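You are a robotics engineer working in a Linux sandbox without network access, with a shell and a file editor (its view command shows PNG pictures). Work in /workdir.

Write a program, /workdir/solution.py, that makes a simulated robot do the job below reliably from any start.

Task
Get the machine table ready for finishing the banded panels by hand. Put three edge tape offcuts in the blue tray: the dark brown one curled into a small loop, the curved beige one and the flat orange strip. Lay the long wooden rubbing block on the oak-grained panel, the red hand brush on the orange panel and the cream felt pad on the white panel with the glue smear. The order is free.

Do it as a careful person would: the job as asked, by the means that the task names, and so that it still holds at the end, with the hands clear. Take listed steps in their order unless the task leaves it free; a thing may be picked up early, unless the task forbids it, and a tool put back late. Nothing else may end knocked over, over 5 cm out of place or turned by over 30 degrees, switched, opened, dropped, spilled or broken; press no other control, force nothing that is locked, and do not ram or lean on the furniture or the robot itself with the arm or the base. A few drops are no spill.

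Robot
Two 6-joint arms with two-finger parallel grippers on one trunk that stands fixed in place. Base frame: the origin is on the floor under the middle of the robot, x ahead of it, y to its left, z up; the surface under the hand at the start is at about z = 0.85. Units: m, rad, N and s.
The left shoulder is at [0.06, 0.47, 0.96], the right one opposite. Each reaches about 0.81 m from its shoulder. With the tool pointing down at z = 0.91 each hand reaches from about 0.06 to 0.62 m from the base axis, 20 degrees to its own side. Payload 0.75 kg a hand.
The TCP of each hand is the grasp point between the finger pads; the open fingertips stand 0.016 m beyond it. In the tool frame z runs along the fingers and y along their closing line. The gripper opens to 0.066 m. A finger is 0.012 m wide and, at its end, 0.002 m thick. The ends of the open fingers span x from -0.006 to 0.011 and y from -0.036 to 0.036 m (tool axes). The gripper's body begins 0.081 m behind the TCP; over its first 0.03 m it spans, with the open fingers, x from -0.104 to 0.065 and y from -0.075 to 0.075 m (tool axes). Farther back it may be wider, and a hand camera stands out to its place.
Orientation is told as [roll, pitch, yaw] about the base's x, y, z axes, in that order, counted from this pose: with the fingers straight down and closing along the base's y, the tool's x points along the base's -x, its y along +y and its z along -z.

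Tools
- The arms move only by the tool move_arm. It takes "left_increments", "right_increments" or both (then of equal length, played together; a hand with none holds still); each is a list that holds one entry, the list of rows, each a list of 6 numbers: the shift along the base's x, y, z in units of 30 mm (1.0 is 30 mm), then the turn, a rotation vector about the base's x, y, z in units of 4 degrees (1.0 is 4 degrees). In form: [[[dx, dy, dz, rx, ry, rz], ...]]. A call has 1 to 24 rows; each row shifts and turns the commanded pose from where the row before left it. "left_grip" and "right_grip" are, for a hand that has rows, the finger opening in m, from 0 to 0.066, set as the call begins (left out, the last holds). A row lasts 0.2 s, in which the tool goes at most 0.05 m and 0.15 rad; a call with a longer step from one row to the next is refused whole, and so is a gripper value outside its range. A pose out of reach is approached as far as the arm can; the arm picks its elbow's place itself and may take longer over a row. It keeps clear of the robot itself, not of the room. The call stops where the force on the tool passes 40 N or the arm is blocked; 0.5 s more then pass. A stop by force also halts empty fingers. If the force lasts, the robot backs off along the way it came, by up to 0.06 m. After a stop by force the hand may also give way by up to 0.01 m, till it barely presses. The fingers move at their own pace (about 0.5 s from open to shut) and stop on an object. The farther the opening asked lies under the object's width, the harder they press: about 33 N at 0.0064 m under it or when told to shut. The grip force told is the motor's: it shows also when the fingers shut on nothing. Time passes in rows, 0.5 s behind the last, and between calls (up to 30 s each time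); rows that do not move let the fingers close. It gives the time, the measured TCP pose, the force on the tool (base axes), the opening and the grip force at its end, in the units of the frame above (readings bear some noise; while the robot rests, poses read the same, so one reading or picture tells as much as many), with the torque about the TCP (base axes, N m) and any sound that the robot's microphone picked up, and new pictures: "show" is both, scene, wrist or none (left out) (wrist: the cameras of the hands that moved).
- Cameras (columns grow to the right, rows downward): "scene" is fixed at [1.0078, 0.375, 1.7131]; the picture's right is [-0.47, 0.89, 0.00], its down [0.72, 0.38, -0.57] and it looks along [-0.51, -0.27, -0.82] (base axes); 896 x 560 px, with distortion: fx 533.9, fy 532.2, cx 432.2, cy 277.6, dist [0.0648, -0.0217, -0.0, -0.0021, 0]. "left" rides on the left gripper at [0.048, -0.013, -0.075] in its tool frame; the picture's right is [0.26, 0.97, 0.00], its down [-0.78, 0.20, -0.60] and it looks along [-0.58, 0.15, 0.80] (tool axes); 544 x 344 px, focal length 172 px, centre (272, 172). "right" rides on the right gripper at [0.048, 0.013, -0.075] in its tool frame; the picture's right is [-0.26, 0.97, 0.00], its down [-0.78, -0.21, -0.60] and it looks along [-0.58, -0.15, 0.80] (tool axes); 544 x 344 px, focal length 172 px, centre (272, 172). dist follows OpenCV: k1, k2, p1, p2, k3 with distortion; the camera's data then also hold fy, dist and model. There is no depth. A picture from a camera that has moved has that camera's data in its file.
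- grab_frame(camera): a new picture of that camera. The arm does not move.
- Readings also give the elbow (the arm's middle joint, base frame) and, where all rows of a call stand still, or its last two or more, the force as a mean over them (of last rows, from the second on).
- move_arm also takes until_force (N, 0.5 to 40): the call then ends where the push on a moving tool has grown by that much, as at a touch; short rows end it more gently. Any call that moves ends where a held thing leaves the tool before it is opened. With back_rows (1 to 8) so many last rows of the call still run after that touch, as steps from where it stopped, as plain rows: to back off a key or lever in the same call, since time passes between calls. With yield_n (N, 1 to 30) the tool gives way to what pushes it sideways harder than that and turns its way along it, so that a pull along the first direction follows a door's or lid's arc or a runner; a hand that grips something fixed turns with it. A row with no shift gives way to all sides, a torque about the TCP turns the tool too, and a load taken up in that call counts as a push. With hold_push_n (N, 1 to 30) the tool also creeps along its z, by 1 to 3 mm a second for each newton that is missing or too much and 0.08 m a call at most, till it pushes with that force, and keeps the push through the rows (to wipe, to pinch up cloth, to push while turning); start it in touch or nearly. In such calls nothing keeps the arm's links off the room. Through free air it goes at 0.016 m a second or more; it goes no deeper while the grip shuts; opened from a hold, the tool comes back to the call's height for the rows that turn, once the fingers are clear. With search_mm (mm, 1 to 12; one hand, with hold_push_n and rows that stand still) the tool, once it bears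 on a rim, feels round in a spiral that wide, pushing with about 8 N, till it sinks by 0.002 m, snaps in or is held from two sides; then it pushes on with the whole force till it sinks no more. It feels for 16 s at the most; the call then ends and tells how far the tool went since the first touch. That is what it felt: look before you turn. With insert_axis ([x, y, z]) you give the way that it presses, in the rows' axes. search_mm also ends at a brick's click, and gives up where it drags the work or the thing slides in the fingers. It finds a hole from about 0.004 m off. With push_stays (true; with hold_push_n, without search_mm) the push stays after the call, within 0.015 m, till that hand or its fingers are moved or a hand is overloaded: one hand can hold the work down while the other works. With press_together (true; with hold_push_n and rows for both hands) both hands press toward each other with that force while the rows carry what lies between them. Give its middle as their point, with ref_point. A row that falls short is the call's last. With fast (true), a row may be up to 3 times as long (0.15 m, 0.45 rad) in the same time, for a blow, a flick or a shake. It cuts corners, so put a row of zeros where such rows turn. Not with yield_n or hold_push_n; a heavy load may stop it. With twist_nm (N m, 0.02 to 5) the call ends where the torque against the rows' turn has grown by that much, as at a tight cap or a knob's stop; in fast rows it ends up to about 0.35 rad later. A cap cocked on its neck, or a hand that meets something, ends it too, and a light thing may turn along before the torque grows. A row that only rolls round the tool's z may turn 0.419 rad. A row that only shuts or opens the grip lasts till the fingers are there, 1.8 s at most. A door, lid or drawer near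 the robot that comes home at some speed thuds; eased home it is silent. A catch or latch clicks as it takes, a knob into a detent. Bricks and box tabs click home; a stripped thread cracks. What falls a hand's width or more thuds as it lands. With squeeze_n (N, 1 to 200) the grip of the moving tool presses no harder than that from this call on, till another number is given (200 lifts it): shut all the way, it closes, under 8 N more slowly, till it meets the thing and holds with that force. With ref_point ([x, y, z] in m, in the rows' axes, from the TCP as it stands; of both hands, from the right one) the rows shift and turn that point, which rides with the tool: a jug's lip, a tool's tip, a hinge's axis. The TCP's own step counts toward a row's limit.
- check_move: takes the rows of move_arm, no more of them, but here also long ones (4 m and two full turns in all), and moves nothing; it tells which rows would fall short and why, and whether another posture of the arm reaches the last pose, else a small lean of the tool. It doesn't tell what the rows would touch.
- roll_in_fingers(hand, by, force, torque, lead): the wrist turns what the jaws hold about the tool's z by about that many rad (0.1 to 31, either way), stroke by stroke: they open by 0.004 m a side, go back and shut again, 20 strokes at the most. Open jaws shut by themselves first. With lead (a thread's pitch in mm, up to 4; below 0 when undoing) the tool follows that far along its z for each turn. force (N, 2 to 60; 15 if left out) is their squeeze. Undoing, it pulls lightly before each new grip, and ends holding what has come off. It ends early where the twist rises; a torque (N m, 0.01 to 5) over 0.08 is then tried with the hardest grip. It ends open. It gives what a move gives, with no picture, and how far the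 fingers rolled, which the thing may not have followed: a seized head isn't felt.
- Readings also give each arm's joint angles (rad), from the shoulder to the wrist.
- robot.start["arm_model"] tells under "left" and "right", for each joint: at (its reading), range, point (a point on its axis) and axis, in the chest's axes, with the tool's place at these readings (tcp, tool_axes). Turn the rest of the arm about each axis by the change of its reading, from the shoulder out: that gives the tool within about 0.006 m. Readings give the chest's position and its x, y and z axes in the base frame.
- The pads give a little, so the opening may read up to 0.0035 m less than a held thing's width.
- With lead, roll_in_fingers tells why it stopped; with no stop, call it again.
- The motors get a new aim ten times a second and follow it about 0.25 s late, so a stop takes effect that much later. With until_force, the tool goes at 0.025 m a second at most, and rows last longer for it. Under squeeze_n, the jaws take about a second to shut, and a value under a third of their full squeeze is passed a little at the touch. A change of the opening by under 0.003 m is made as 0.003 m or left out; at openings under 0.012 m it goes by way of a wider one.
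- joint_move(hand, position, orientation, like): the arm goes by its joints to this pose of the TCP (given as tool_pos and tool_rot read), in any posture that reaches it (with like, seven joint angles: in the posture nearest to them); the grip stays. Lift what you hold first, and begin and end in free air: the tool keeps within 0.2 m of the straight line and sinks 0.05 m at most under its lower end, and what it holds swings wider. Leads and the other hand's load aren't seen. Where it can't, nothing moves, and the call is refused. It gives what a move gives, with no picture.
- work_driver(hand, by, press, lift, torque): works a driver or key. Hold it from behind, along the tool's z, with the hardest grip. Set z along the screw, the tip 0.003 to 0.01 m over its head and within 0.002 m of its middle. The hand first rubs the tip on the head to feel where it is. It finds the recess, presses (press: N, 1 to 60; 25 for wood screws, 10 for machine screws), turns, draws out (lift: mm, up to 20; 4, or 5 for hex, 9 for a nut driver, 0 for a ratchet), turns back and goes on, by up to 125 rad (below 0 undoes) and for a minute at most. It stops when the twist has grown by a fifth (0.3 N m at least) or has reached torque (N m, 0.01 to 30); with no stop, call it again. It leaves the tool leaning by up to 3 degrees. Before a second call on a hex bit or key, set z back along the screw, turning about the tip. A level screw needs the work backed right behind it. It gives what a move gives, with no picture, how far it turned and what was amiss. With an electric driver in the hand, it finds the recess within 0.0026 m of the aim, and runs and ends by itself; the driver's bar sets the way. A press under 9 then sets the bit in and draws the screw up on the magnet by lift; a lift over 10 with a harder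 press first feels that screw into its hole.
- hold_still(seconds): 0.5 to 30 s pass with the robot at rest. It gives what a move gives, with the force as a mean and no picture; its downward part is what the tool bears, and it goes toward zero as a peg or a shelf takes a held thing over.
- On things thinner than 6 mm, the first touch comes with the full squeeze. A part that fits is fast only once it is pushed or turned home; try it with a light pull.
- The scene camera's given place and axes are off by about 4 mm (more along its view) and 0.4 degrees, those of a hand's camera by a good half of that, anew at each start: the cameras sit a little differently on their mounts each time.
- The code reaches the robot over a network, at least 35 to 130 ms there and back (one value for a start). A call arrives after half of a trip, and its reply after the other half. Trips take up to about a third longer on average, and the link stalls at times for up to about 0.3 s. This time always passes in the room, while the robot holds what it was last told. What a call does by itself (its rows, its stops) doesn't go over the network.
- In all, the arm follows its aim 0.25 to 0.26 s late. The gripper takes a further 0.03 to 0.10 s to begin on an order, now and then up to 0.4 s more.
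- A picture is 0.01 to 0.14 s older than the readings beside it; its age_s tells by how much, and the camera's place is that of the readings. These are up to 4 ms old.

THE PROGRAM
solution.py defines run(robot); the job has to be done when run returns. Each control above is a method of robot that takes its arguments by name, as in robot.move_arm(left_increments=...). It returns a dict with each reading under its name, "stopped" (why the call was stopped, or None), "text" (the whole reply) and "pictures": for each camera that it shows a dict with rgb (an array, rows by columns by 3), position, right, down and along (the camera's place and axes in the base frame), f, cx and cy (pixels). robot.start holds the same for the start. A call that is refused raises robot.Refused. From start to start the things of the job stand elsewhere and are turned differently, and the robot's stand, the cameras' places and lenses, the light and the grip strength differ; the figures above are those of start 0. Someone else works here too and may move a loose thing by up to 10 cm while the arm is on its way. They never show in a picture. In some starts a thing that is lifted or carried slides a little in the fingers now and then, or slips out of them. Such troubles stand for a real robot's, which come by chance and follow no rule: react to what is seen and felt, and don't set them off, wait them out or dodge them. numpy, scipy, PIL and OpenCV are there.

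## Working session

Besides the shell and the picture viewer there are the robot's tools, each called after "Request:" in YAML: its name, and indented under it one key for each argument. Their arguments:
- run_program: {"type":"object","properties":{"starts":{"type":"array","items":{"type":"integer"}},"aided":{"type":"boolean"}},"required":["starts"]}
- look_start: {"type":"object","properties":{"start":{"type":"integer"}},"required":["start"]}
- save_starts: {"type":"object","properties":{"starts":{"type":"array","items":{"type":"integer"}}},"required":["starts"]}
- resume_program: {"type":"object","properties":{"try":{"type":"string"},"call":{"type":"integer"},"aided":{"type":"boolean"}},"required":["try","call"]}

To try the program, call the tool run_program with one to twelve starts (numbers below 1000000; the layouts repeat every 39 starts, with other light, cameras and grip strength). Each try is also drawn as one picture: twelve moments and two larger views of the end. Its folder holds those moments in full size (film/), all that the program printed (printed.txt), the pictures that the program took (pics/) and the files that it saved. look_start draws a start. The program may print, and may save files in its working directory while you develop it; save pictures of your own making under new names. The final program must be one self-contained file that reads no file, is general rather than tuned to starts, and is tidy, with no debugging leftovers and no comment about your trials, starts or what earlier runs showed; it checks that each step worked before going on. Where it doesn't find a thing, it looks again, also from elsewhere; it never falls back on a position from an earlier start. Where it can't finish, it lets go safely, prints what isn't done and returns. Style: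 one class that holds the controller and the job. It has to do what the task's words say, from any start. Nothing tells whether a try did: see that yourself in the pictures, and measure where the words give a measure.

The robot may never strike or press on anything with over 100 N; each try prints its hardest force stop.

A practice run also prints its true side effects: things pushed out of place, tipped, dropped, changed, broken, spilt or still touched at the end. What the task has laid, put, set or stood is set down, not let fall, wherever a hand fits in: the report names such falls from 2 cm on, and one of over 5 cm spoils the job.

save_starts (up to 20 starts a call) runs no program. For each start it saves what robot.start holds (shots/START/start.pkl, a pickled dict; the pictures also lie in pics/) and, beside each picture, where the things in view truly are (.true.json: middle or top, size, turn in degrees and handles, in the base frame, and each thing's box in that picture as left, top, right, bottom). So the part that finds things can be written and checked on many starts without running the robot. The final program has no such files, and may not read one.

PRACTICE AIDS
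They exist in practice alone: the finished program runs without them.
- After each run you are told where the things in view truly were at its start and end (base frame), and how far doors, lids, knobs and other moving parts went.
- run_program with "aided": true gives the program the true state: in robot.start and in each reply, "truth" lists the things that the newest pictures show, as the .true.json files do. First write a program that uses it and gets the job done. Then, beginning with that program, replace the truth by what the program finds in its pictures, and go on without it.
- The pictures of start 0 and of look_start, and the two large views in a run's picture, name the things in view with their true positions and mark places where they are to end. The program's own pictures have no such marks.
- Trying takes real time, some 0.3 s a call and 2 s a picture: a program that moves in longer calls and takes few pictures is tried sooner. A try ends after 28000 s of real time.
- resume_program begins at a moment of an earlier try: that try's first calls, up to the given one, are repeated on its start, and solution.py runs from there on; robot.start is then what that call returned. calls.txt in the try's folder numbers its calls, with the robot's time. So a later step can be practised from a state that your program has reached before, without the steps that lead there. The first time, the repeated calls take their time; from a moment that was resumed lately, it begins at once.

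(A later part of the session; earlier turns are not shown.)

```bash
cd /workdir; cat src/p5.py
```

```text
# ---------------------------------------------------------------- the job

STILL = [0.0] * 6
ROW_UNITS = np.repeat([0.03, 4 * DEG], 3)
PARKING = {'left': tool_pose(0.3, 0.4, 1.06, -35 * DEG, 30 * DEG), 'right': tool_pose(0.3, -0.4, 1.06, 35 * DEG, 30 * DEG)}
VIEWPOINTS = [(0.42, -0.2), (0.42, 0.15), (0.27, 0.05), (0.27, -0.2), (0.3, 0.35), (0.55, -0.3), (0.55, 0.3)]
WIDE_OPEN = 0.066
MOST_TRIES = 6
HIGHEST_COST = 45  # a dearer plan would bump into something


class Job:
    """The controller for both arms, and the job that it does with them.

    A step that does not work out raises RuntimeError; the job then looks round and plans anew.
    """

    def __init__(self, robot):
        self.robot, self.reply = robot, robot.start
        self.error = {hand: np.zeros(6) for hand in SHOULDERS}  # from the tool's read pose to its seen one
        self.lead = {hand: np.zeros(6) for hand in SHOULDERS}  # how far the aim runs ahead of each joint
        self.mounts, self.table_tints = {}, {}
        self.scene_camera = self.edge = self.held = None
        self.clutter = np.full(GRID.shape[:2], TABLE, np.float32)
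        self.things, self.laid = {}, set()
        self.seen = dict.fromkeys(SHAPES, 0.0)  # each thing's best merit since the last look round
        self.tries = dict.fromkeys(GOALS, 0)
        self.tried = []  # where the tool was sent to take a thing, and where things would not go down

    # ------------------------------------------------------------ moving

    def reading(self, hand):
        rotation = Rotation.from_euler('xyz', self.reply[hand + '_tool_rot']).as_matrix() @ DOWN
        return pose(rotation, self.reply[hand + '_tool_pos'])

    def tool(self, hand):
        return nudged(self.reading(hand), self.error[hand])

    def width(self, hand):
        return self.reply[hand + '_width']

    def carried_points(self, hand, opening=None):
        """Points on the hand and under its load, in the tool's axes."""
        load = [apply(self.held.grip, self.held.thing.shape.underside)] if self.held and self.held.hand == hand else []
        return np.vstack([hand_points(opening or self.width(hand))] + load)

    def command(self, hand, rows, grip=None, **options):
        """Send rows of steps, in m and rad, and keep track of what the hand holds."""
        if grip is not None:
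            options[hand + '_grip'] = float(min(grip, WIDE_OPEN))
        for first in range(0, len(rows), 24):
            options[hand + '_increments'] = [(np.array(rows[first:first + 24]) / ROW_UNITS).tolist()]
            try:
                self.reply = self.robot.move_arm(**options)
            except self.robot.Refused as refusal:
                raise RuntimeError(f'a move was refused: {refusal}') from refusal
            if self.held:
                self.held.thing.pose = self.tool(self.held.hand) @ self.held.grip
            if self.reply['stopped']:
                self.lead[hand] = np.zeros(6)
                if 'left the tool' in self.reply['stopped']:
                    if not self.held:
                        return
                    self.forget_load()
                raise RuntimeError(self.reply['stopped'])

    def follow(self, hand, frames, **options):
        """Take the tool through the poses, each joint's aim leading it by its stiction."""
        joints = joints_for(hand, self.reading(hand))[0]
        aim, rows = frame_for(hand, joints + self.lead[hand]), []
        for frame in frames:
            wanted = joints_for(hand, nudged(frame, -self.error[hand]), LONGEST_SPAN)[0]
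            change = (wanted - joints + np.pi) % (2 * np.pi) - np.pi
            joints = joints + change
            self.lead[hand] = np.clip(self.lead[hand] + 8 * change, -STICTION, STICTION)
            for ahead in line(aim, frame_for(hand, joints + self.lead[hand]), 0.045, 0.14):
                rows.append(between(aim, ahead))
                aim = ahead
        self.command(hand, rows, **options)

    def settle(self, hand, target, rounds=4, shift=0.002):
        """Go straight to the target and correct what is missing, but do not lean on what is touched."""
        for _ in range(rounds):
            self.follow(hand, line(self.tool(hand), target, 0.012, 0.06))
            if near_to(self.tool(hand), target, shift, 0.02) or self.reply[hand + '_contact_force'][2] > 14:
                break

    def rise(self, hand, height):
        self.settle(hand, raised(self.tool(hand), height), 2, 0.006)

    def travel(self, hand, target, opening=None):
        """Go over everything in the way to above the target: a load as low as is safe, an empty hand well clear."""
        start = self.tool(hand)
        first, last = joints_for(hand, nudged(np.array([start, target]), -self.error[hand]))[0]
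        count = int(max(abs(last - first) * [24, 16, 10, 9, 9, 9])) + 2
        frames = np.array([nudged(frame_for(hand, joints), self.error[hand]) for joints in np.linspace(first, last, count)])
        cloud = apply(frames, self.carried_points(hand, opening))
        lowest = cloud[..., 2].min(axis=1)
        heights = cv2.dilate(height_map(self.resting(), self.clutter), np.ones((17, 17)))
        margins = 0.028 + 0.1 * np.linalg.norm(cloud[..., :2] - frames[:, None, :2, 3], axis=2)
        level = (lowest + (heights[cells(cloud)] + margins - cloud[..., 2]).max(axis=1)).max()
        if not self.held:
            level = max(level, TABLE + 0.11)
        frames = raised(frames, np.maximum(level - lowest, 0))
        self.follow(hand, line(start, frames[0]) + list(frames[1:]), grip=opening)
        self.settle(hand, frames[-1], 1)

    def park(self, hand):
        if not near_to(self.tool(hand), PARKING[hand], 0.04, 0.2):
            self.travel(hand, PARKING[hand], WIDE_OPEN)

    def make_way_for(self, hand):
        self.park('left' if hand == 'right' else 'right')

    # ------------------------------------------------------------ seeing

    def resting(self, but=None):
        return [thing for thing in self.things.values()
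                if thing.name != but and not (self.held and thing is self.held.thing)]

    def fingers(self, hand, tool):
        return [body(f'finger {side}', FINGERS[side], tool @ pose(position=(0, side * self.width(hand) / 2, 0)))
                for side in FINGERS]

    def fit(self, view, camera_play=(0.0, 0.0), limit=0.0):
        """Fit the camera and the resting things to the view, and look nearby for those that have moved."""
        things, expected = self.resting(), view.pose
        for second_round in (False, True):
            view.pose, before = expected, [thing.pose for thing in things]
            sharp = [np.linalg.norm(thing.pose[:3, 3] - view.pose[:3, 3]) < 0.003 * view.focal[0] for thing in things]
            for thing, is_sharp in zip(things, sharp):
                thing.play = is_sharp * (level_play(0.002, 0.012) if thing.name in SUPPORTS else level_play(0.005, 0.08))
            locate_camera(view, things, camera_play, limit)
            moved = False
            for thing, frame, is_sharp in zip(things, before, sharp):
                if thing.match < 0.4:
                    thing.pose = frame
                if thing.match < 0.55 and thing.share > 0.3 and is_sharp and not second_round:
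                    moved |= self.find(thing.name, view, thing.match + 0.15, thing.pose)
            if not moved:
                break
        for thing in things:
            self.seen[thing.name] = max(self.seen[thing.name], merit_of(thing))

    def find(self, name, view, least=0.0, near=None, thorough=False):
        """Search the view for a fit of the thing with at least that merit. What lies on a support goes along with it."""
        found = search(view, name, self.resting(but=name), near, thorough)
        if not found or merit_of(found) < least or self.clutter[cells(found.pose[:3, 3])] > TABLE + 0.06:
            return False
        thing = self.things.setdefault(name, found)
        if merit_of(found) < 0.62 + 0.25 * ramp(np.linalg.norm(found.pose[:2, 3] - thing.pose[:2, 3]), 0.12, 0.3):
            return False
        if found.shape.period == np.pi and found.pose[:3, 0] @ thing.pose[:3, 0] < 0:
            found.pose = found.pose @ flat(0, 0, np.pi)
        for other in self.resting(but=name):
            if GOALS.get(other.name) == name and self.is_done(other.name):
                other.pose = found.pose @ np.linalg.inv(thing.pose) @ other.pose
        vars(thing).update(vars(found))
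        self.seen[name] = merit_of(found)
        return True

    def overview(self):
        """Bring the things and the table's edge up to date with the fixed camera."""
        picture = self.robot.grab_frame(camera='scene')['pictures']['scene']
        if self.scene_camera is None:
            view = make_view(picture, camera_pose(picture))
            for name in list(SUPPORTS) + ['brush', 'block']:
                self.find(name, view)
            for thing in self.resting():
                thing.play = level_play(0.03, 0.05)
            refine(view, self.resting(), [], (0.008, 0.01))
            self.scene_camera = view.pose
        view = make_view(picture, self.scene_camera, self.things.values())
        self.fit(view)
        self.edge = body('edge', None, find_edge(view, flat(0.26, 0, 0, TABLE), 0.14, 0.35, 8 * DEG)[0])
        return view

    def hand_view(self, hand, **options):
        """A new view from the hand's camera, in which the fingers and their load count as hidden."""
        self.command(hand, [STILL], show='wrist', **options)
        picture, reading = self.reply['pictures'][hand], self.reading(hand)
        if hand not in self.mounts:
            view = make_view(picture, camera_pose(picture))
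            refine(view, self.fingers(hand, reading), [], (0.002, 0.001), (8, 5, 3, 3))
            self.mounts[hand] = np.linalg.inv(reading) @ view.pose
        view = make_view(picture, self.tool(hand) @ self.mounts[hand], self.things.values(), self.table_tints.get(hand))
        self.table_tints[hand] = view.table
        view.clear *= 1 - cv2.dilate(silhouettes(view, self.fingers(hand, self.tool(hand))), np.ones((5, 5)))
        if self.held:
            self.see_load(view)
            view.clear *= 1 - cv2.dilate(silhouettes(view, [self.held.thing]), np.ones((15, 15)))
        return view

    def look(self, hand, **options):
        """See with the hand's camera where the hand, the things round it and its load are."""
        first = hand not in self.mounts
        view = self.hand_view(hand, **options)
        self.fit(view, (0.015 if first else 0.005, 0.03), (8 if first else 5) * DEG)
        self.correct(hand, view.pose @ np.linalg.inv(self.mounts[hand]))
        return view

    def correct(self, hand, tool):
        """Take that pose as the tool's true one."""
        self.error[hand] = between(self.reading(hand), tool)
        if self.held:
            self.held.thing.pose = self.tool(self.held.hand) @ self.held.grip

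    def see_load(self, view):
        """See how the held thing sits in the fingers: it can slide and swing between them."""
        thing, tool = self.held.thing, self.tool(self.held.hand)
        thing.pose, thing.play = tool @ self.held.grip, np.zeros((6, 6))
        refine(view, [thing], [], spans=(3,))
        unmoved = thing.match
        shifts, spins = tool[:3, :3] * (0.006, 0.001, 0.005), tool[:3, :3] * (0.04, thing.shape.swing, 0.04)
        thing.play = np.block([[shifts, np.cross(spins.T, thing.pose[:3, 3] - tool[:3, 3]).T], [np.zeros((3, 3)), spins]])
        refine(view, [thing], [], spans=(12, 9, 6, 4, 3, 3))
        if thing.match > max(0.5, unmoved + 0.12) and not thing.shape.soft:  # squashed, it seems farther off
            self.held.grip = np.linalg.inv(tool) @ thing.pose
        thing.pose, thing.match = tool @ self.held.grip, max(thing.match, unmoved)

    def survey(self):
        """Park both hands and find all things, looking from more places while any are in doubt."""
        first = not self.mounts
        self.seen = dict.fromkeys(SHAPES, 0.0)
        for hand in SHOULDERS:
            self.park(hand)
        views = [self.overview()]
        if first:
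            self.find_doubtful(views)
        views += [self.look(hand) for hand in SHOULDERS]
        if first:
            self.align_to_hands(views)
        self.find_doubtful(views[1:] if first else views)
        self.clutter = clutter_heights(views, self.resting(), self.edge.pose)
        self.find_doubtful(views, thorough=True)
        for thing in self.resting():
            if thing.name in self.doubtful():
                self.find_doubtful([self.look_from_above(*thing.pose[:2, 3])], thorough=True)
        for x, y in VIEWPOINTS:
            if any(self.seen[name] < 0.55 and name not in self.laid for name in self.doubtful()):
                self.find_doubtful([self.look_from_above(x, y)], thorough=True)

    def doubtful(self):
        return [name for name, merit in self.seen.items() if merit < (0.35 if name in self.laid else 0.72)]

    def find_doubtful(self, views, thorough=False):
        for name in SHAPES:
            for view in views:
                if name in self.doubtful():
                    near = self.things[name].pose if name in self.laid else None
                    self.find(name, view, self.seen[name] + 0.05, near, thorough)

    def look_from_above(self, x, y):
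        hand = 'left' if y > 0 else 'right'
        away = np.array([x, y]) - SHOULDERS[hand][:2]
        x, y = SHOULDERS[hand][:2] + unit(away) * np.clip(np.linalg.norm(away) + 0.01, 0.3, 0.66)
        self.make_way_for(hand)
        self.travel(hand, tool_pose(x, y, TABLE + 0.14, np.arctan2(away[1], away[0]),
                                    35 * DEG * ramp(np.linalg.norm(away), 0.4, 0.66)), WIDE_OPEN)
        return self.look(hand)

    def align_to_hands(self, views):
        """Shift all that was seen so that it agrees with the hands' readings, which are truer than the fixed camera."""
        shift = -np.mean(list(self.error.values()), axis=0) * (1, 1, 0, 0, 0, 0)
        for item in self.resting() + views + [self.edge]:
            item.pose = nudged(item.pose, shift)
        self.scene_camera = views[0].pose
        self.error = {hand: error + shift for hand, error in self.error.items()}

    # ------------------------------------------------------------ handling

    def choices(self, thing):
        """The spots on the thing's goal and, for when those are out of reach, on the table."""
        goal, heights = self.things[GOALS[thing.name]], height_map(self.resting(but=thing.name), self.clutter)
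        shared = thing.name in ('curve', 'loop') and not self.laid & {'curve', 'loop'}
        spots = spots_on(goal, thing, heights, shared)
        spots.costs += wariness(spots.poses, self.tried)
        return [spots, spots_on_table(self.edge, goal, thing, heights, 12 + 6 * self.tries[thing.name])]

    def plan(self, thing):
        """How to take the thing. The flat strip can only be taken where it overhangs, so it is first slid there."""
        heights, holds = height_map(self.resting(but=thing.name), self.clutter), thing.shape.holds
        if thing.name == 'strip':
            holds = holds[apply(np.linalg.inv(self.edge.pose) @ thing.pose, at_height(holds[:, :2], 0))[:, 0] < -0.008]
            if not len(holds):
                return plan_slide(thing, self.edge, heights, self.tried)
        ways = grasps(thing, holds, thing.shape.tips, distance_field(heights, thing.pose[2, 3]), self.tried)
        return plan_carry(thing, ways, self.choices(thing))

    def reach_for(self, thing, way, short=0.0):
        """Bring the open fingers round the thing, correcting by sight on the way down."""
        hand, planned = way.hand, thing.pose
        self.make_way_for(hand)
        self.travel(hand, planned @ way.grasp, way.opening)
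        above = thing.shape.size[2] + 0.016 - (way.grasp @ np.r_[FINGERTIP, 1])[2]
        for stage, height in enumerate((above, above, short)):
            self.look(hand)
            if (thing.match < 0.4 or thing.share < 0.15) and (stage or thing.share > 0.5):
                raise RuntimeError(f'the {thing.name} is not where it was seen')
            if not near_to(planned, thing.pose, 0.012, 0.2):
                raise RuntimeError(f'the {thing.name} has moved')
            if near_to(self.tool(hand), raised(thing.pose @ way.grasp, above), 0.004, 0.04):
                height = short
            self.settle(hand, raised(thing.pose @ way.grasp, height))
            if height == short:
                break
        self.tried.append(thing.pose @ way.grasp)
        if (abs(between(self.tool(hand), raised(thing.pose @ way.grasp, short))[:3]) > (0.01, 0.01, 0.007)).any():
            raise RuntimeError(f'the fingers did not get round the {thing.name}')

    def close_on(self, thing, way, opening, **options):
        """Shut the fingers, which brings the thing to the middle between them."""
        self.command(way.hand, [STILL] * 4, grip=opening, squeeze_n=12 if thing.shape.soft else 200, **options)
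        width, force = self.width(way.hand), self.reply[way.hand + '_finger_force']
        if (width < opening + 0.0006 and force < 0.8) if opening else width < 0.7 * thing.shape.width - 0.001:
            raise RuntimeError(f'the fingers shut beside the {thing.name}')
        missed = np.linalg.inv(self.tool(way.hand)) @ thing.pose @ way.grasp
        grip = pose(position=missed[:3, 3] * (1, 0, 1)) @ np.linalg.inv(way.grasp)
        self.held = SimpleNamespace(hand=way.hand, thing=thing, grip=grip)
        self.laid.discard(thing.name)

    def forget_load(self):
        """The thing has left the fingers and should lie level below where it was."""
        thing, self.held = self.held.thing, None
        x, y = thing.pose[:2, 3]
        thing.pose = flat(x, y, yaw_of(thing.pose), floor_height(self.resting(), thing.pose[None, :3, 3])[0])

    def release(self):
        hand, form = self.held.hand, self.held.thing.shape
        self.forget_load()
        self.command(hand, [STILL] * 3, grip=max(self.width(hand), form.width) + 0.012)
        self.rise(hand, form.size[2] + 0.045)

    def put_down_here(self):
        """Lower the held thing on to whatever is under it, and let go."""
        hand = self.held.hand
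        points = apply(self.tool(hand), self.carried_points(hand))
        gap = (points[:, 2] - height_map(self.resting(), self.clutter)[cells(points)]).min()
        self.settle(hand, raised(self.tool(hand), -max(gap, 0)))
        self.laid.add(self.held.thing.name)
        self.release()

    def pick(self, thing, way):
        self.reach_for(thing, way)
        self.close_on(thing, way, thing.shape.shut)
        floor = thing.pose[2, 3]
        for _ in range(3):  # a thing that swings in the fingers is slow to come clear
            self.rise(way.hand, 0.03)
            self.look(way.hand)
            if apply(thing.pose, thing.shape.underside)[:, 2].min() > floor + 0.012:
                break
        if thing.match < 0.4 and self.width(way.hand) < 0.001:
            self.release()
            raise RuntimeError(f'the {thing.name} is not in the fingers')

    def lay(self):
        """Carry the held thing to its goal and set it down there."""
        hand, thing, grip = self.held.hand, self.held.thing, self.held.grip
        spot = plan_laying(self.held, self.tool(hand), self.error[hand], self.choices(thing))
        if not np.isfinite(spot.cost):
            self.put_down_here()
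            raise RuntimeError(f'there is no place within reach for the {thing.name}')
        base, planned = spot.base, spot.base.pose
        self.travel(hand, planned @ spot.local @ np.linalg.inv(grip))
        for height in (0.016, -0.001):
            self.look(hand)
            if (base.share > 0.15 and base.match < 0.4) or not near_to(planned, base.pose, 0.012, 0.1):
                raise RuntimeError(f'the {base.name} has moved')
            if not near_to(grip, self.held.grip, 0.012, 0.2):
                raise RuntimeError(f'the {thing.name} has shifted in the fingers')
            target = base.pose @ spot.local @ np.linalg.inv(self.held.grip)
            lowest = apply(target, self.carried_points(hand))[:, 2].min()
            target = raised(target, spot.floor + height - lowest)
            self.settle(hand, target)
        if not near_to(self.tool(hand), target, 0.012, 0.15):
            self.tried.append(base.pose @ spot.local)
            raise RuntimeError(f'the {thing.name} did not get down to its place')
        self.laid.add(thing.name)
        self.release()
        self.look(hand)
        if thing.match < 0.3:
            raise RuntimeError(f'the {thing.name} is not seen where it was laid')

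    def slide(self, strip, plan):
        """Guide the strip between the fingertips, which stay on the table, until it overhangs the edge."""
        hand, gently = plan.way.hand, {'hold_push_n': 5}
        self.reach_for(strip, plan.way, short=0.002)
        self.command(hand, [STILL] * 4, **gently)
        self.close_on(strip, plan.way, 0.0205, **gently)
        via, end = plan.stops
        try:
            for stop in [via, nudged(end, np.r_[0.025 * self.edge.pose[:3, 0], 0, 0, 0])] + 4 * [end]:
                step = between(strip.pose, stop) * (1, 1, 0, 0, 0, 1)
                if abs(step[0]) < 0.003 and abs(step[1]) < 0.01 and abs(step[5]) < 0.15:
                    continue
                frames = [self.tool(hand)] + [frame @ np.linalg.inv(self.held.grip)
                                              for frame in line(strip.pose, nudged(strip.pose, step), 0.01)]
                self.command(hand, [between(*pair) for pair in zip(frames, frames[1:])], **gently)
                self.watch_slide(hand, **gently)
        finally:
            self.lead[hand] = np.zeros(6)
            if self.held:
                self.release()
        self.look(hand)

    def watch_slide(self, hand, **options):
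        """See that the strip is still between the fingertips, and that the table's edge is no nearer than thought."""
        strip = self.held.thing
        inward, along = (np.linalg.inv(self.edge.pose) @ strip.pose)[:2, 3]
        if inward > 0.08:
            self.look(hand, **options)
        else:
            tips = apply(self.tool(hand), finger_points(self.width(hand)))
            self.correct(hand, raised(self.tool(hand), TABLE - tips[:, 2].min()))
            expected = self.edge.pose @ flat(0, along, 0)
            found, clearness = find_edge(self.hand_view(hand, **options), expected, 0.025, 0.15, 4 * DEG)
            nearer = (np.linalg.inv(expected) @ found)[0, 3] - 0.004  # its lit front can make it seem farther
            if clearness > 0.35 and nearer > 0:
                self.correct(hand, pose(position=-nearer * expected[:3, 0]) @ self.tool(hand))
        if strip.match < 0.45:
            raise RuntimeError('the strip did not come along')

    # ------------------------------------------------------------ the whole job

    def is_done(self, name):
        if name not in self.things or GOALS[name] not in self.things or (name not in self.laid and name != 'strip'):
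            return False
        thing, goal = self.things[name], self.things[GOALS[name]]
        margins = inset(goal, apply(thing.pose, thing.shape.foot))
        return margins.min() > -0.004 if goal.name == 'tray' else inset(goal, thing.pose[None, :3, 3])[0] > 0.01

    def open_steps(self):
        return [name for name, goal in GOALS.items() if min(self.seen[name], self.seen[goal]) > 0.4
                and not self.is_done(name) and self.tries[name] < MOST_TRIES]

    def next_step(self):
        """The first thing that is easy to get at, else the easiest; one that has failed often waits its turn."""
        self.overview()
        options = []
        for name in self.open_steps():
            plan = self.plan(self.things[name])
            options.append((plan.cost + 3 * max(self.tries[name] - 2, 0), name, plan))
            if options[-1][0] < 8:
                break
        return min(options, key=lambda option: option[0], default=(0, None, None))[1:]

    def work(self):
        """Do one step: lay what is held, or else slide or take the next thing."""
        if self.held:
            name = self.held.thing.name
            self.tries[name] += 0.5
            self.lay() if self.tries[name] < MOST_TRIES + 2 else self.put_down_here()
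            return
        name, plan = self.next_step()
        if name:
            self.tries[name] += 0.5
            if plan.cost > HIGHEST_COST:
                self.tries[name] += 2
                raise RuntimeError(f'there is no safe way to get at the {name}')
            if hasattr(plan, 'stops'):
                self.slide(self.things[name], plan)
            else:
                self.pick(self.things[name], plan.way)

    def recover(self):
        """Get clear after a step that failed, and see how things stand."""
        if self.held:
            self.rise(self.held.hand, 0.01)
            self.overview()
            self.look(self.held.hand)
            return
        self.lift_hands()
        self.survey()

    def lift_hands(self):
        for hand in SHOULDERS:
            if self.tool(hand)[2, 3] < TABLE + 0.11:
                self.command(hand, [STILL] * 3, grip=self.width(hand) + 0.016)
                self.rise(hand, TABLE + 0.13 - self.tool(hand)[2, 3])

    def run(self):
        step = self.survey
        for _ in range(120):
            try:
                step()
            except RuntimeError as trouble:
                print(f'Trying again: {trouble}.')
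                step = self.recover
                continue
            if self.held or self.open_steps():
                step = self.work
            elif step == self.work:
                step = self.survey
            else:
                break
        self.finish()

    def finish(self):
        """Leave the hands empty and clear, and tell what is not done."""
        try:
            if self.held:
                self.put_down_here()
            self.lift_hands()
            for hand in SHOULDERS:
                self.park(hand)
        except RuntimeError as trouble:
            print(f'The hands could not be parked: {trouble}.')
        for name, goal in GOALS.items():
            if not self.is_done(name):
                print(f'Not done: the {name} has not been laid {"in" if goal == "tray" else "on"} the {goal}.')
            elif self.seen[name] < 0.35:
                print(f'Not confirmed: the {name} was laid, but is not seen at the end.')
        if all(self.is_done(name) and self.seen[name] >= 0.35 for name in GOALS):
            print('Done: all six things are seen in their places.')


def run(robot):
    Job(robot).run()
```

```bash
cd /workdir; cat runs/019_start63/log.txt | cut -c1-220 | head -230
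```

```text
SURVEY
  #0 c7 scene edge 0.2280 0.3 tra:.95/1.0 ora:.94/1.0 oak:1.00/1.0 whi:.98/1.0 bru:.98/1.0 blo:.98/1.0
    find strip   False 
  #1 c8 l t20 z1.076 err[1.2 -2.5 0.5][-1.2 -1.0 0.3] d2.9 tra:.82/.5 ora:.91/1.0 oak:.98/.1 bru:.99/.7 pad:.90/1.0 loo:.99/1.0 cur:.99/1.0
  #2 c9 r t21 z1.077 err[3.8 -4.8 2.1][3.1 0.1 -4.3] d6.5 tra:.77/.8 ora:.97/.2 oak:.99/.6 whi:1.00/.7 blo:.99/.7 pad:.98/.5 loo:.96/1.0 cur:.99/1.0
    find strip near  False 
  #3 c10 scene edge 0.2260 0.3 tra:.94/1.0 ora:.94/1.0 oak:1.00/1.0 whi:1.00/1.0 bru:.97/1.0 blo:.98/1.0 pad:.94/1.0 loo:.97/1.0 cur:.94/1.0 str:.51/.8
PLAN brush c10 cost 3.9 (2.7) left at [73.3 -0.0] tilt 45 open 0.06 
  #4 c13 l t30 z1.012 err[-0.2 2.0 1.0][-1.0 -0.9 0.9] d1.5 tra:.96/.9 ora:.98/.8 oak:.96/.7 whi:.78/.8 bru:.94/.7 blo:.96/.4 loo:.99/1.0 cur:.94/.8
    settle x2 miss[-0.0 -0.0 -1.9][0.1 0.1 -0.1] F[-15.0, 0.9, 0.0]
  #5 c16 l t34 z0.951 err[0.7 1.5 -1.0][-1.1 -0.9 0.9] d2.3 tra:.94/.9 ora:.99/.5 oak:.98/.7 whi:.64/.7 bru:.95/.8 blo:.60/.4 loo:.97/1.0 str:.33/.2
    settle x2 miss[-0.7 1.2 0.5][0.1 -0.3 0.2] F[17.9, 0.4, -0.9]
  #6 c19 l t36 z0.955 err[1.0 1.4 -1.7][-1.2 -0.9 0.9] d0.7 tra:.92/.9 ora:.99/.5 oak:.96/.7 whi:.33/.7 bru:.91/.8 blo:.57/.4 loo:.98/1.0
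    settle x2 miss[-1.0 0.0 -1.3][-0.3 0.3 -0.1] F[-17.2, -1.3, 0.0]
    closed 0.0355 32.5
  #7 c25 l t43 z0.939 err[1.6 2.7 -0.5][-1.1 -0.8 1.0] d1.9 w0.0355 ora:.96/.3 bru:.99/.9 loo:.92/1.0
      load true tilt 1 z [0.88, 0.959] | mine tilt 0 z 0.882 0.957
LAY brush c 25
    force [28.1, -19.1, 1.0] c 28 span 0.558
    force [27.4, -19.5, 0.9] c 29 span 0.558
  #8 c29 l t52 z1.002 err[1.8 2.1 0.2][-1.2 -1.1 0.8] d0.9 w0.0355 bru:.97/.9
      load true tilt 2 z [0.937, 1.024] | mine tilt 1 z 0.944 1.017
    settle x3 miss[1.1 -1.5 -0.2][-0.2 0.3 0.1] F[-21.6, 14.2, -4.5]
  #9 c33 l t56 z0.941 err[-0.9 0.9 0.3][-1.4 -0.5 0.4] d3.0 w0.0355 ora:.87/.2 bru:.98/.9
      load true tilt 1 z [0.878, 0.961] | mine tilt 1 z 0.883 0.956
    settle x4 miss[0.9 0.1 3.2][0.0 -0.4 -0.2] F[-5.6, 3.6, 7.9]
  #10 c41 l t67 z1.051 err[-3.2 0.9 2.4][-1.2 -0.4 -0.0] d3.1 ora:.87/.5 bru:.94/.7
    find tray near  False 
    find strip near  False 
  #11 c42 scene edge 0.2260 0.3 tra:.37/1.0 ora:.93/.9 oak:.94/1.0 whi:.99/1.0 bru:.96/1.0 blo:.99/1.0 pad:.67/1.0 loo:.97/1.0 cur:.94/1.0 str:.14/.8
PLAN block c42 cost 2.0 (1.0) right at [-51.4 0.0] tilt -25 open 0.058 
  #12 c47 r t82 z0.967 err[1.5 -0.6 -0.7][-0.3 -0.4 -4.7] d2.8 tra:.96/.3 oak:.99/.3 whi:.99/.7 blo:.98/.9 pad:.94/.4 str:1.00/1.0
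    settle x2 miss[-0.9 -0.4 -0.7][-0.0 0.3 -0.1] F[-15.3, -10.0, -1.2]
  #13 c50 r t85 z0.910 err[1.3 -0.7 -0.9][-0.6 -0.4 -4.7] d0.3 tra:.97/.2 oak:.96/.1 whi:.92/.4 blo:1.00/.7 str:.99/.9
    settle x1 miss[0.4 0.9 0.1][0.1 -0.1 0.2] F[3.6, 2.1, 6.8]
    closed 0.0313 33.5
  #14 c54 r t90 z0.896 err[1.6 -1.2 -0.9][-0.6 -0.2 -4.6] d0.6 w0.0313 tra:.84/.2 whi:.90/.2 blo:1.00/.5 str:.98/.6
      load true tilt 1 z [0.875, 0.909] | mine tilt 1 z 0.875 0.909
LAY block c 54
  #15 c57 r t97 z0.952 err[3.8 -1.2 1.7][2.0 1.8 -4.6] d3.4 dgrip[0.4 -0.5 2.0][0.4 -2.9 0.8] w0.0313 tra:.89/.7 oak:1.00/.4 whi:.97/.2 blo:1.00/.5 cur:.89/.7
      load true tilt 6 z [0.918, 0.968] | mine tilt 4 z 0.924 0.963
    settle x4 miss[1.7 1.7 2.4][0.3 -0.6 -0.2] F[4.9, 1.4, 4.1]
  #16 c62 r t102 z0.909 err[4.0 -1.4 2.0][2.1 1.5 -4.7] d0.4 w0.0313 tra:.80/.4 oak:1.00/.4 blo:.97/.5
      load true tilt 3 z [0.881, 0.922] | mine tilt 1 z 0.885 0.919
    settle x2 miss[0.2 1.3 0.9][0.5 -0.0 -0.2] F[4.1, 3.0, 5.6]
  #17 c68 r t109 z0.969 err[4.3 -0.7 2.6][2.1 1.9 -4.7] d1.0 tra:.91/.6 oak:1.00/.6 whi:.96/.2 blo:.99/.9 cur:.95/.8
    find strip near  False 
  #18 c69 scene edge 0.2260 0.3 tra:.96/1.0 ora:.92/.9 oak:1.00/1.0 whi:.76/1.0 bru:.97/1.0 blo:.98/1.0 pad:.93/1.0 loo:.98/1.0 cur:.95/1.0 str:.54/.7
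PLAN pad c69 cost 0.5 (0.2) right at [3.3 0.0] tilt -0 open 0.066 
  #19 c73 r t122 z0.975 err[-1.3 0.1 1.4][2.0 0.7 -4.7] d5.7 tra:.99/.5 ora:1.00/.2 oak:.98/.2 bru:1.00/.3 blo:.91/.4 pad:.91/1.0 loo:.97/1.0 cur:.95/1.0 str:1.00/1.0
    settle x3 miss[-0.3 0.8 -0.4][-0.1 -0.3 0.0] F[-5.1, -9.8, -2.1]
  #20 c77 r t127 z0.906 err[-3.2 -0.5 0.5][2.0 0.3 -5.1] d2.2 tra:.95/.5 pad:.94/1.0 loo:1.00/1.0 cur:.97/1.0 str:1.00/.7
    settle x1 miss[-0.2 -0.3 1.3][0.1 -0.0 -0.3] F[1.1, 3.6, 6.1]
    closed 0.0446 8.8
  #21 c81 r t133 z0.900 err[-5.1 -1.8 0.2][2.1 -0.1 -5.4] d2.3 w0.0432 tra:.96/.4 pad:.68/.7 loo:1.00/.7 cur:.97/.5
      load true tilt 0 z [0.878, 0.904] | mine tilt 0 z 0.878 0.904
LAY pad c 81
  #22 c84 r t140 z0.921 err[0.3 -1.2 -0.9][1.5 -1.1 -5.1] d5.5 w0.0432 oak:.90/.2 whi:.96/.3 pad:.67/.7
      load true tilt 1 z [0.896, 0.922] | mine tilt 1 z 0.899 0.926
    settle x2 miss[0.4 -0.1 0.6][-0.2 -0.2 0.1] F[2.8, 0.7, 6.8]
  #23 c87 r t143 z0.905 err[0.9 -0.9 -1.0][1.4 -1.1 -5.1] d0.6 w0.0432 oak:.86/.2 whi:.98/.4 pad:.62/.7
      load true tilt 1 z [0.879, 0.906] | mine tilt 0 z 0.883 0.909
    settle x1 miss[0.0 -0.9 4.2][0.3 -0.3 -0.4] F[5.3, 2.1, 18.0]
  #24 c91 r t148 z0.956 err[1.0 -0.6 -0.5][1.3 -1.1 -5.0] d0.5 oak:.94/.4 whi:.98/.5 blo:1.00/.2 pad:.94/1.0
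  #25 c92 scene edge 0.2260 0.3 tra:.98/1.0 ora:.93/.9 oak:.98/1.0 whi:.95/1.0 bru:.97/1.0 blo:.99/1.0 pad:.77/1.0 loo:.98/1.0 cur:.94/1.0 str:.56/.7
PLAN strip c92 cost 6.1 (3.6) right at [-17.9 0.0] tilt 35 open 0.034 [('[262.7 -215.3]', -180), ('[240.0 -220.1]', -180)]
    find block near  False 
  #26 c95 r t155 z0.978 err[-0.1 -0.9 1.5][1.9 1.9 -4.8] d2.3 tra:.85/.9 ora:.95/.2 oak:.99/.2 blo:.38/.4 loo:.98/.4 cur:.97/1.0 str:1.00/.7
    settle x2 miss[-0.4 0.6 -0.8][0.1 0.1 -0.1] F[2.7, 3.0, 7.4]
  #27 c98 r t160 z0.879 err[2.9 -0.6 -0.4][2.3 3.2 -4.9] d3.5 tra:.93/.7 loo:1.00/.4 str:1.00/1.0
    settle x2 miss[-0.2 -0.2 -0.7][0.0 0.1 -0.4] F[10.6, 10.0, -5.1]
  #28 c101 r t162 z0.881 err[3.0 -0.8 -0.5][2.4 3.2 -4.8] d0.2 tra:.95/.7 loo:1.00/.4 str:1.00/1.0
    settle x2 miss[0.0 -1.6 -1.1][-0.2 -0.3 -0.2] F[1.7, 1.0, 6.4]
    closed 0.0218 3.7
RECOVER c 105 stopped in row 1 (right hand): the force on the tool passed its limit at 40 N (the readings are from after the stop); the commanded pose is now the measured one stopped in row 1 (right hand): the force on t
SURVEY
  #29 c111 scene edge 0.2260 0.3 tra:.96/1.0 ora:.93/.9 oak:1.00/1.0 whi:1.00/1.0 bru:.97/1.0 blo:.99/1.0 pad:.89/1.0 loo:.98/1.0 cur:.95/1.0 str:.76/.6
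  #30 c112 l t178 z1.070 err[-2.0 0.8 2.2][-1.1 -1.0 0.3] d1.3 tra:.85/.3 ora:.92/.9 oak:.92/.2 bru:.95/1.0 loo:.99/1.0 cur:.99/1.0 str:.87/.6
  #31 c113 r t179 z1.076 err[2.9 -0.9 2.9][3.2 0.4 -4.1] d3.4 tra:.73/.7 ora:.97/.4 oak:1.00/.6 whi:1.00/.7 bru:.95/.4 blo:.91/1.0 pad:.96/1.0 loo:.95/.9 cur:.98/1.0 str:1.00/1.0
  #32 c114 scene edge 0.2260 0.3 tra:.96/1.0 ora:.93/.9 oak:1.00/1.0 whi:.99/1.0 bru:.97/1.0 blo:.99/1.0 pad:.85/1.0 loo:.99/1.0 cur:.95/1.0 str:.75/.6
PLAN strip c114 cost 8.5 (5.6) right at [-18.6 0.0] tilt 40 open 0.034 [('[262.3 -214.4]', -180), ('[240.0 -220.1]', -180)]
PLAN curve c114 cost 1.9 (0.4) right at [-5.8 12.2] tilt -20 open 0.022 
  #33 c118 r t191 z0.969 err[0.7 -2.7 3.7][2.9 0.3 -4.7] d3.0 cur:.77/.6
    settle x3 miss[0.0 0.3 0.5][-0.2 -0.0 -0.4] F[-11.1, -20.1, -2.1]
  #34 c122 r t196 z0.903 err[0.7 -2.3 4.4][3.0 0.9 -4.9] d0.8 cur:.84/.6
    settle x1 miss[-0.9 0.4 0.8][0.3 -0.3 -0.2] F[3.3, 4.6, 5.6]
    closed 0.0025 32.8
  #35 c127 r t202 z0.899 err[1.4 -1.2 4.9][2.8 0.8 -4.7] d1.4 dgrip[1.0 -1.2 -2.7][3.1 -0.1 -6.8] w0.0025 cur:.98/.4
      load true tilt 3 z [0.879, 0.904] | mine tilt 3 z 0.883 0.907
LAY curve c 127
  #36 c130 r t206 z0.944 err[-1.2 -0.4 1.9][1.5 1.1 -4.6] d4.0 w0.0025 tra:1.00/.4 oak:.98/.2 blo:.77/.2 cur:.98/.4
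      load true tilt 1 z [0.926, 0.95] | mine tilt 1 z 0.926 0.950
    settle x1 miss[0.7 0.8 1.0][0.1 -0.1 -0.1] F[3.6, 4.3, 5.7]
  #37 c132 r t209 z0.890 err[-0.7 0.3 2.1][1.3 1.0 -4.8] d0.9 dgrip[-6.4 0.5 -0.3][-6.6 1.2 -0.7] w0.0025 tra:.95/.3 cur:.66/.4
      load true tilt 2 z [0.872, 0.898] | mine tilt 7 z 0.871 0.897
    settle x2 miss[0.8 -0.4 -0.6][-0.1 -0.4 -0.3] F[15.3, 17.3, 0.8]
    find curve near  False 
  #38 c138 r t215 z0.942 err[-1.1 0.6 2.6][1.4 1.5 -4.6] d0.7 tra:1.00/.4 oak:.92/.3 blo:.99/.2 cur:.22/.6
RECOVER c 138 None the curve is not seen where it was laid
SURVEY
    find curve near  False 
  #39 c144 scene edge 0.2260 0.3 tra:.96/1.0 ora:.93/.9 oak:1.00/1.0 whi:1.00/1.0 bru:.97/1.0 blo:.98/1.0 pad:.87/1.0 loo:.97/1.0 cur:.33/.9 str:.74/.6
  #40 c145 l t228 z1.070 err[-2.2 0.5 1.4][-1.1 -1.0 0.3] d0.9 tra:.86/.3 ora:.91/.9 oak:.95/.2 bru:.94/1.0 loo:.99/1.0 str:.87/.7
  #41 c146 r t229 z1.076 err[0.3 -0.4 2.6][2.9 0.0 -4.3] d1.6 tra:.95/.6 ora:.98/.4 oak:1.00/.6 whi:1.00/.7 bru:.98/.4 blo:.94/1.0 pad:.96/1.0 loo:.65/.9 cur:.64/.2 str:1.00/1.0
    find curve near  False 
    find curve near  False 
    find curve near  False 
    find curve near thorough True [100.2 -106.7 13.0][0.0 0.0 149.1] 0.69
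  #42 c147 scene edge 0.2260 0.3 tra:.96/1.0 ora:.93/.9 oak:.99/1.0 whi:1.00/1.0 bru:.97/1.0 blo:.99/1.0 pad:.87/1.0 loo:.98/1.0 cur:.67/1.0 str:.75/.6
PLAN strip c147 cost 8.5 (5.6) right at [-18.6 0.0] tilt 40 open 0.034 [('[262.3 -214.5]', -180), ('[240.0 -220.1]', -180)]
PLAN curve c147 cost 8.3 (7.9) right at [1.1 -0.0] tilt 30 open 0.04 
PLAN loop c147 cost 1.0 (0.3) left at [-0.4 24.7] tilt 25 open 0.022 
  #43 c150 l t246 z0.978 err[-3.4 -2.1 0.6][-1.2 0.2 0.4] d2.9 tra:.93/.5 ora:.98/.3 bru:.99/.7 loo:.97/.6 str:1.00/.4
    settle x2 miss[0.3 -0.0 0.0][-0.2 0.1 -0.1] F[0.7, -1.8, 7.5]
  #44 c153 l t250 z0.899 err[-2.8 -1.8 0.4][-1.2 0.2 0.6] d0.7 ora:.99/.3 bru:1.00/.7 loo:.83/.8
    settle x1 miss[0.2 0.4 0.2][0.2 -0.2 -0.1] F[2.4, -1.5, 6.5]
    closed 0.0044 32.4
  #45 c157 l t255 z0.898 err[-2.1 -1.1 0.6][-0.9 0.1 0.6] d1.0 w0.0044 tra:.96/.2 loo:.85/.5
      load true tilt 1 z [0.876, 0.896] | mine tilt 1 z 0.876 0.895
LAY loop c 157
  #46 c160 l t260 z0.942 err[-1.0 -2.0 2.8][-1.7 0.3 0.7] d2.6 w0.0044 tra:.95/.4 ora:.84/.2 bru:.91/.1 pad:.96/.3 loo:.86/.5
      load true tilt 1 z [0.92, 0.94] | mine tilt 1 z 0.921 0.940
    settle x4 miss[1.8 -1.9 1.7][-0.2 -0.4 -0.1] F[10.0, -12.3, 9.2]
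  #47 c165 l t265 z0.897 err[-1.1 -2.3 2.9][-1.6 0.5 0.7] d0.3 w0.0044 tra:.94/.3 loo:.76/.6
      load true tilt 2 z [0.874, 0.895] | mine tilt 0 z 0.875 0.894
    settle x1 miss[1.0 -1.2 9.5][-0.6 -0.6 0.3] F[6.5, -8.6, 17.1]
    find loop near  False 
  #48 c170 l t271 z0.938 err[-0.7 -1.8 2.5][-1.8 0.3 0.4] d0.7 tra:.95/.4 ora:.98/.2 blo:.86/.2 loo:.42/.8
    find loop near  False 
    find strip near  False 
  #49 c171 scene edge 0.2260 0.3 tra:.91/1.0 ora:.93/.9 oak:.98/1.0 whi:.99/1.0 bru:.98/1.0 blo:.98/1.0 pad:.85/1.0 loo:.40/.9 cur:.67/1.0 str:.22/.6
PLAN strip c171 cost 6.0 (3.2) right at [-21.3 0.0] tilt -15 open 0.034 [('[261.7 -183.8]', -180), ('[240.0 -220.1]', -180)]
    find loop near  False 
  #50 c177 r t288 z0.972 err[-1.4 0.2 0.8][1.5 1.2 -4.7] d2.5 tra:.93/.5 whi:1.00/.3 loo:.53/.5 str:.98/1.0
    settle x3 miss[-0.6 0.6 -0.7][-0.1 0.0 0.2] F[-7.1, -9.5, -4.0]
  #51 c181 r t293 z0.882 err[-0.8 0.2 0.8][1.5 1.0 -4.8] d0.5 tra:1.00/.1 str:1.00/1.0
    settle x1 miss[0.7 -0.1 0.9][0.3 -0.1 -0.2] F[1.8, 3.4, 6.2]
    closed 0.0218 5.0
  #52 c186 r t303 z0.867 err[-0.8 0.2 0.6][1.5 1.0 -4.8] d0.0 dgrip[-0.8 0.0 0.2][0.0 1.7 -0.1] w0.0218 tra:1.00/.1 str:1.00/.7
      load true tilt 1 z [0.85, 0.852] | mine tilt 3 z 0.851 0.854
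      overhang -2.3
  #53 c188 r t305 z0.866 err[-0.8 0.2 0.4][1.5 1.0 -4.8] d0.0 w0.0218 tra:1.00/.1 str:.99/.7
      load true tilt 1 z [0.85, 0.851] | mine tilt 3 z 0.851 0.854
      overhang -1.3
  #54 c190 r t308 z0.866 err[-0.8 0.2 0.5][1.5 1.0 -4.8] d0.0 w0.0218 tra:1.00/.1 str:.97/.7
      load true tilt 1 z [0.849, 0.852] | mine tilt 3 z 0.851 0.855
      overhang 20.4
  #55 c194 r t312 z0.912 err[1.4 0.3 -0.5][0.4 -0.0 -5.0] d2.4 oak:.96/.1 whi:.98/.4 str:1.00/1.0
    find loop near  False 
  #56 c195 scene edge 0.2260 0.3 tra:.96/1.0 ora:.93/.9 oak:.99/1.0 whi:.90/1.0 bru:.97/1.0 blo:.98/1.0 pad:.87/1.0 loo:.53/1.0 cur:.69/1.0 str:.95/1.0
PLAN strip c195 cost 2.4 (0.0) right at [24.4 0.0] tilt 5 open 0.04 
  #57 c198 r t318 z0.976 err[5.7 0.9 -1.3][1.8 0.7 -4.8] d4.4 oak:.98/.4 whi:.91/.6 blo:.96/.3 cur:.60/.2 str:1.00/1.0
    settle x2 miss[1.1 -0.4 -1.4][0.0 -0.1 -0.3] F[-2.4, -3.7, 3.1]
  #58 c201 r t322 z0.883 err[4.7 0.6 -0.7][2.1 0.4 -5.1] d1.2 oak:1.00/.3 whi:.99/.3 blo:.98/.2 cur:.64/.2 str:1.00/1.0
    settle x3 miss[-0.7 0.8 0.0][0.1 0.2 0.1] F[-6.5, -10.8, -1.1]
    closed 0.0216 12.5
  #59 c207 r t328 z0.889 err[4.6 0.7 -0.8][2.1 0.5 -5.0] d0.1 dgrip[1.0 -0.6 -2.1][-0.4 18.0 0.8] w0.0216 whi:.95/.2 str:.98/.4
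      load true tilt 21 z [0.86, 0.88] | mine tilt 18 z 0.862 0.885
  #60 c209 r t330 z0.921 err[7.2 -0.2 -0.9][1.8 0.8 -4.9] d2.7 w0.0216 whi:.87/.4 str:1.00/.4<8>
      load true tilt 21 z [0.892, 0.912] | mine tilt 18 z 0.893 0.917
LAY strip c 209
    find loop near  False 
    find curve near  False 
  #61 c212 r t335 z0.942 err[1.4 0.2 -0.2][2.8 0.8 -4.7] d5.8 dgrip[-1.5 -0.3 -0.8][-0.2 2.0 0.2] w0.0216 tra:.84/.7 blo:.99/.2 pad:.97/.3 loo:.34/.6 cur:.25/.4 str:1.00/.4
      load true tilt 13 z [0.922, 0.936] | mine tilt 10 z 0.923 0.937
    settle x2 miss[-0.8 -0.5 -0.1][-0.2 -0.2 0.2] F[-8.4, -14.0, -0.8]
    find curve near  False 
  #62 c215 r t338 z0.902 err[0.4 1.3 0.3][2.4 0.5 -3.8] d1.6 w0.0216 tra:.93/.5 blo:.94/.2 loo:.52/.3 cur:.21/.4 str:1.00/.4
      load true tilt 10 z [0.883, 0.895] | mine tilt 8 z 0.886 0.896
    settle x1 miss[0.8 -0.7 -0.1][0.1 -0.0 -0.3] F[2.0, 5.7, 7.0]
    find loop near  False 
    find curve near  False 
  #63 c220 r t344 z0.931 err[1.3 0.9 0.2][2.8 0.3 -4.2] d1.0 tra:.93/.5 blo:.98/.6 pad:1.00/.2 loo:.49/.7 cur:.38/.5 str:1.00/.8
    find loop near  False 
  #64 c221 scene edge 0.2260 0.3 tra:.95/1.0 ora:.93/.9 oak:.99/1.0 whi:.90/1.0 bru:.97/1.0 blo:.99/1.0 pad:.91/1.0 loo:.51/.9 cur:.67/1.0 str:.57/1.0
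PLAN curve c221 cost 10.9 (8.1) right at [12.4 -0.0] tilt 25 open 0.04 
    find loop near  False 
    find curve near  False 
  #65 c224 r t351 z0.972 err[2.2 -1.4 1.8][2.7 1.2 -4.3] d2.9 tra:.84/.4 ora:1.00/.5 oak:.98/.6 bru:.96/.6 blo:.97/.8 loo:.30/1.0 cur:.34/.6 str:.99/.2
RECOVER c 224 None the curve is not where it was seen
SURVEY
    find loop near  False 
  #66 c227 scene edge 0.2260 0.3 tra:.98/1.0 ora:.93/.9 oak:.99/1.0 whi:1.00/1.0 bru:.97/1.0 blo:.99/1.0 pad:.86/1.0 loo:.49/1.0 cur:.67/1.0 str:.60/1.0
  #67 c228 l t359 z1.075 err[-2.0 1.6 3.6][-0.9 -0.9 0.1] d3.9 tra:.91/.3 ora:.90/.9 oak:.97/.1 bru:.92/1.0
  #68 c229 r t360 z1.073 err[0.5 0.3 1.8][2.6 -0.3 -4.1] d2.4 tra:.97/.6 ora:.99/.4 oak:.99/.6 whi:1.00/.7 bru:.93/.4 blo:.86/.8 pad:.95/1.0 loo:.38/.4 cur:.63/1.0
  #69 c230 scene edge 0.2260 0.3 tra:.96/1.0 ora:.93/.9 oak:.99/1.0 whi:1.00/1.0 bru:.96/1.0 blo:.99/1.0 pad:.86/1.0 loo:.58/1.0 cur:.63/1.0 str:.60/1.0
PLAN curve c230 cost 10.4 (7.9) right at [1.1 -0.0] tilt 30 open 0.04 
    find loop near  False 
    find curve near  False 
  #70 c233 r t369 z0.976 err[1.9 -1.2 2.4][2.7 1.4 -4.3] d2.2 tra:.89/.5 ora:1.00/.5 oak:.98/.6 bru:.98/.6 blo:.96/.6 loo:.43/.7 cur:.45/.7
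    settle x3 miss[0.8 -0.1 0.2][-0.1 0.2 0.1] F[-19.6, -11.3, -2.7]
    find loop near  False 
    find curve near  False 
  #71 c237 r t373 z0.924 err[2.1 -1.2 1.6][2.6 1.1 -4.6] d0.8 tra:.91/.3 ora:1.00/.5 oak:.98/.4 bru:.90/.6 blo:1.00/.6 loo:.22/.5 cur:.38/.9
RECOVER c 237 None the curve is not where it was seen
SURVEY
  #72 c243 scene edge 0.2260 0.3 tra:.97/1.0 ora:.92/.9 oak:.99/1.0 whi:1.00/1.0 bru:.97/1.0 blo:.98/1.0 pad:.87/1.0 loo:.58/1.0 cur:.68/1.0 str:.61/1.0
  #73 c244 l t385 z1.075 err[-2.7 2.7 3.7][-1.0 -0.9 0.1] d1.2 tra:.92/.3 ora:.90/.9 oak:.97/.1 bru:.93/1.0
  #74 c245 r t386 z1.074 err[0.1 0.4 1.7][2.6 -0.3 -4.2] d2.6 tra:.97/.6 ora:1.00/.4 oak:.99/.6 whi:1.00/.7 bru:.96/.4 blo:.90/.8 pad:.94/1.0 loo:.39/.3 cur:.78/.7
  #75 c246 scene edge 0.2260 0.3 tra:.96/1.0 ora:.93/.9 oak:.99/1.0 whi:1.00/1.0 bru:.96/1.0 blo:.99/1.0 pad:.88/1.0 loo:.58/1.0 cur:.67/1.0 str:.60/1.0
PLAN curve c246 cost 10.5 (7.9) right at [1.1 -0.0] tilt 30 open 0.04 
    find loop near  False 
    find curve near  False 
  #76 c249 r t394 z0.976 err[1.7 -1.3 2.5][2.8 1.3 -4.3] d2.5 tra:.87/.5 ora:1.00/.5 oak:.99/.6 bru:.96/.6 blo:.97/.6 loo:.40/.6<9> cur:.23/.4
    settle x2 miss[-0.3 -0.3 -1.9][-0.0 0.1 0.1] F[-22.3, -9.3, -1.6]
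    find loop near  False 
    find curve near  False 
  #77 c252 r t398 z0.922 err[2.1 -1.2 1.3][2.5 0.9 -4.6] d1.3 tra:.87/.3 ora:1.00/.5 oak:.95/.4 bru:.93/.6 blo:1.00/.6 loo:.33/.4<9> cur:.34/.7
RECOVER c 252 None the curve is not where it was seen
SURVEY
  #78 c258 scene edge 0.2260 0.3 tra:.97/1.0 ora:.92/.9 oak:.99/1.0 whi:1.00/1.0 bru:.97/1.0 blo:.98/1.0 pad:.89/1.0 loo:.61/1.0 cur:.69/1.0 str:.61/1.0
  #79 c259 l t409 z1.075 err[-2.8 3.3 3.4][-1.1 -0.9 0.1] d0.7 tra:.92/.3 ora:.91/.9 oak:.99/.1 bru:.92/1.0
    find curve near  False 
  #80 c260 r t410 z1.075 err[0.3 0.5 1.6][2.5 -0.4 -4.1] d2.5 tra:.95/.6 ora:.98/.4 oak:1.00/.6 whi:1.00/.7 bru:.98/.4 blo:.87/.8 pad:.96/1.0 loo:.45/.3<10> cur:.48/1.0
  #81 c261 scene edge 0.2260 0.3 tra:.96/1.0 ora:.92/.9 oak:.99/1.0 whi:1.00/1.0 bru:.97/1.0 blo:.99/1.0 pad:.89/1.0 loo:.63/1.0 cur:.66/1.0 str:.61/1.0
PLAN curve c261 cost 10.5 (7.9) right at [1.1 -0.0] tilt 30 open 0.04 
    find loop near  False 
    find curve near  False 
  #82 c264 r t418 z0.972 err[1.7 -0.9 2.3][2.7 1.3 -4.4] d2.1 tra:.89/.5 ora:1.00/.5 oak:.98/.6 bru:.95/.6 blo:.99/.6 loo:.38/.6<11> cur:.23/.4
    settle x2 miss[-0.4 -0.6 -1.6][0.3 0.1 0.5] F[-11.8, -6.4, 1.0]
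    find loop near  False 
    find curve near  False 
  #83 c267 r t422 z0.922 err[2.5 -1.0 1.4][2.5 1.0 -4.6] d1.2 tra:.85/.3 ora:1.00/.5 oak:.95/.4 bru:.93/.6 blo:1.00/.6 loo:.31/.4<11> cur:.42/.7
    settle x2 miss[-0.1 -1.0 -1.2][0.0 0.3 -0.5] F[17.4, 9.0, -3.6]
    find loop near  False 
    find curve near  False 
  #84 c270 r t425 z0.924 err[2.4 -1.7 1.6][2.6 1.0 -4.4] d0.7 tra:.88/.3 ora:.99/.5 oak:.97/.5 bru:.90/.6 blo:.99/.7 loo:.30/.4<11> cur:.36/.8
RECOVER c 270 None the curve is not where it was seen
SURVEY
  #85 c275 scene edge 0.2260 0.3 tra:.97/1.0 ora:.92/.9 oak:.98/1.0 whi:.99/1.0 bru:.97/1.0 blo:.99/1.0 pad:.89/1.0 loo:.68/1.0 cur:.63/1.0 str:.60/1.0
```

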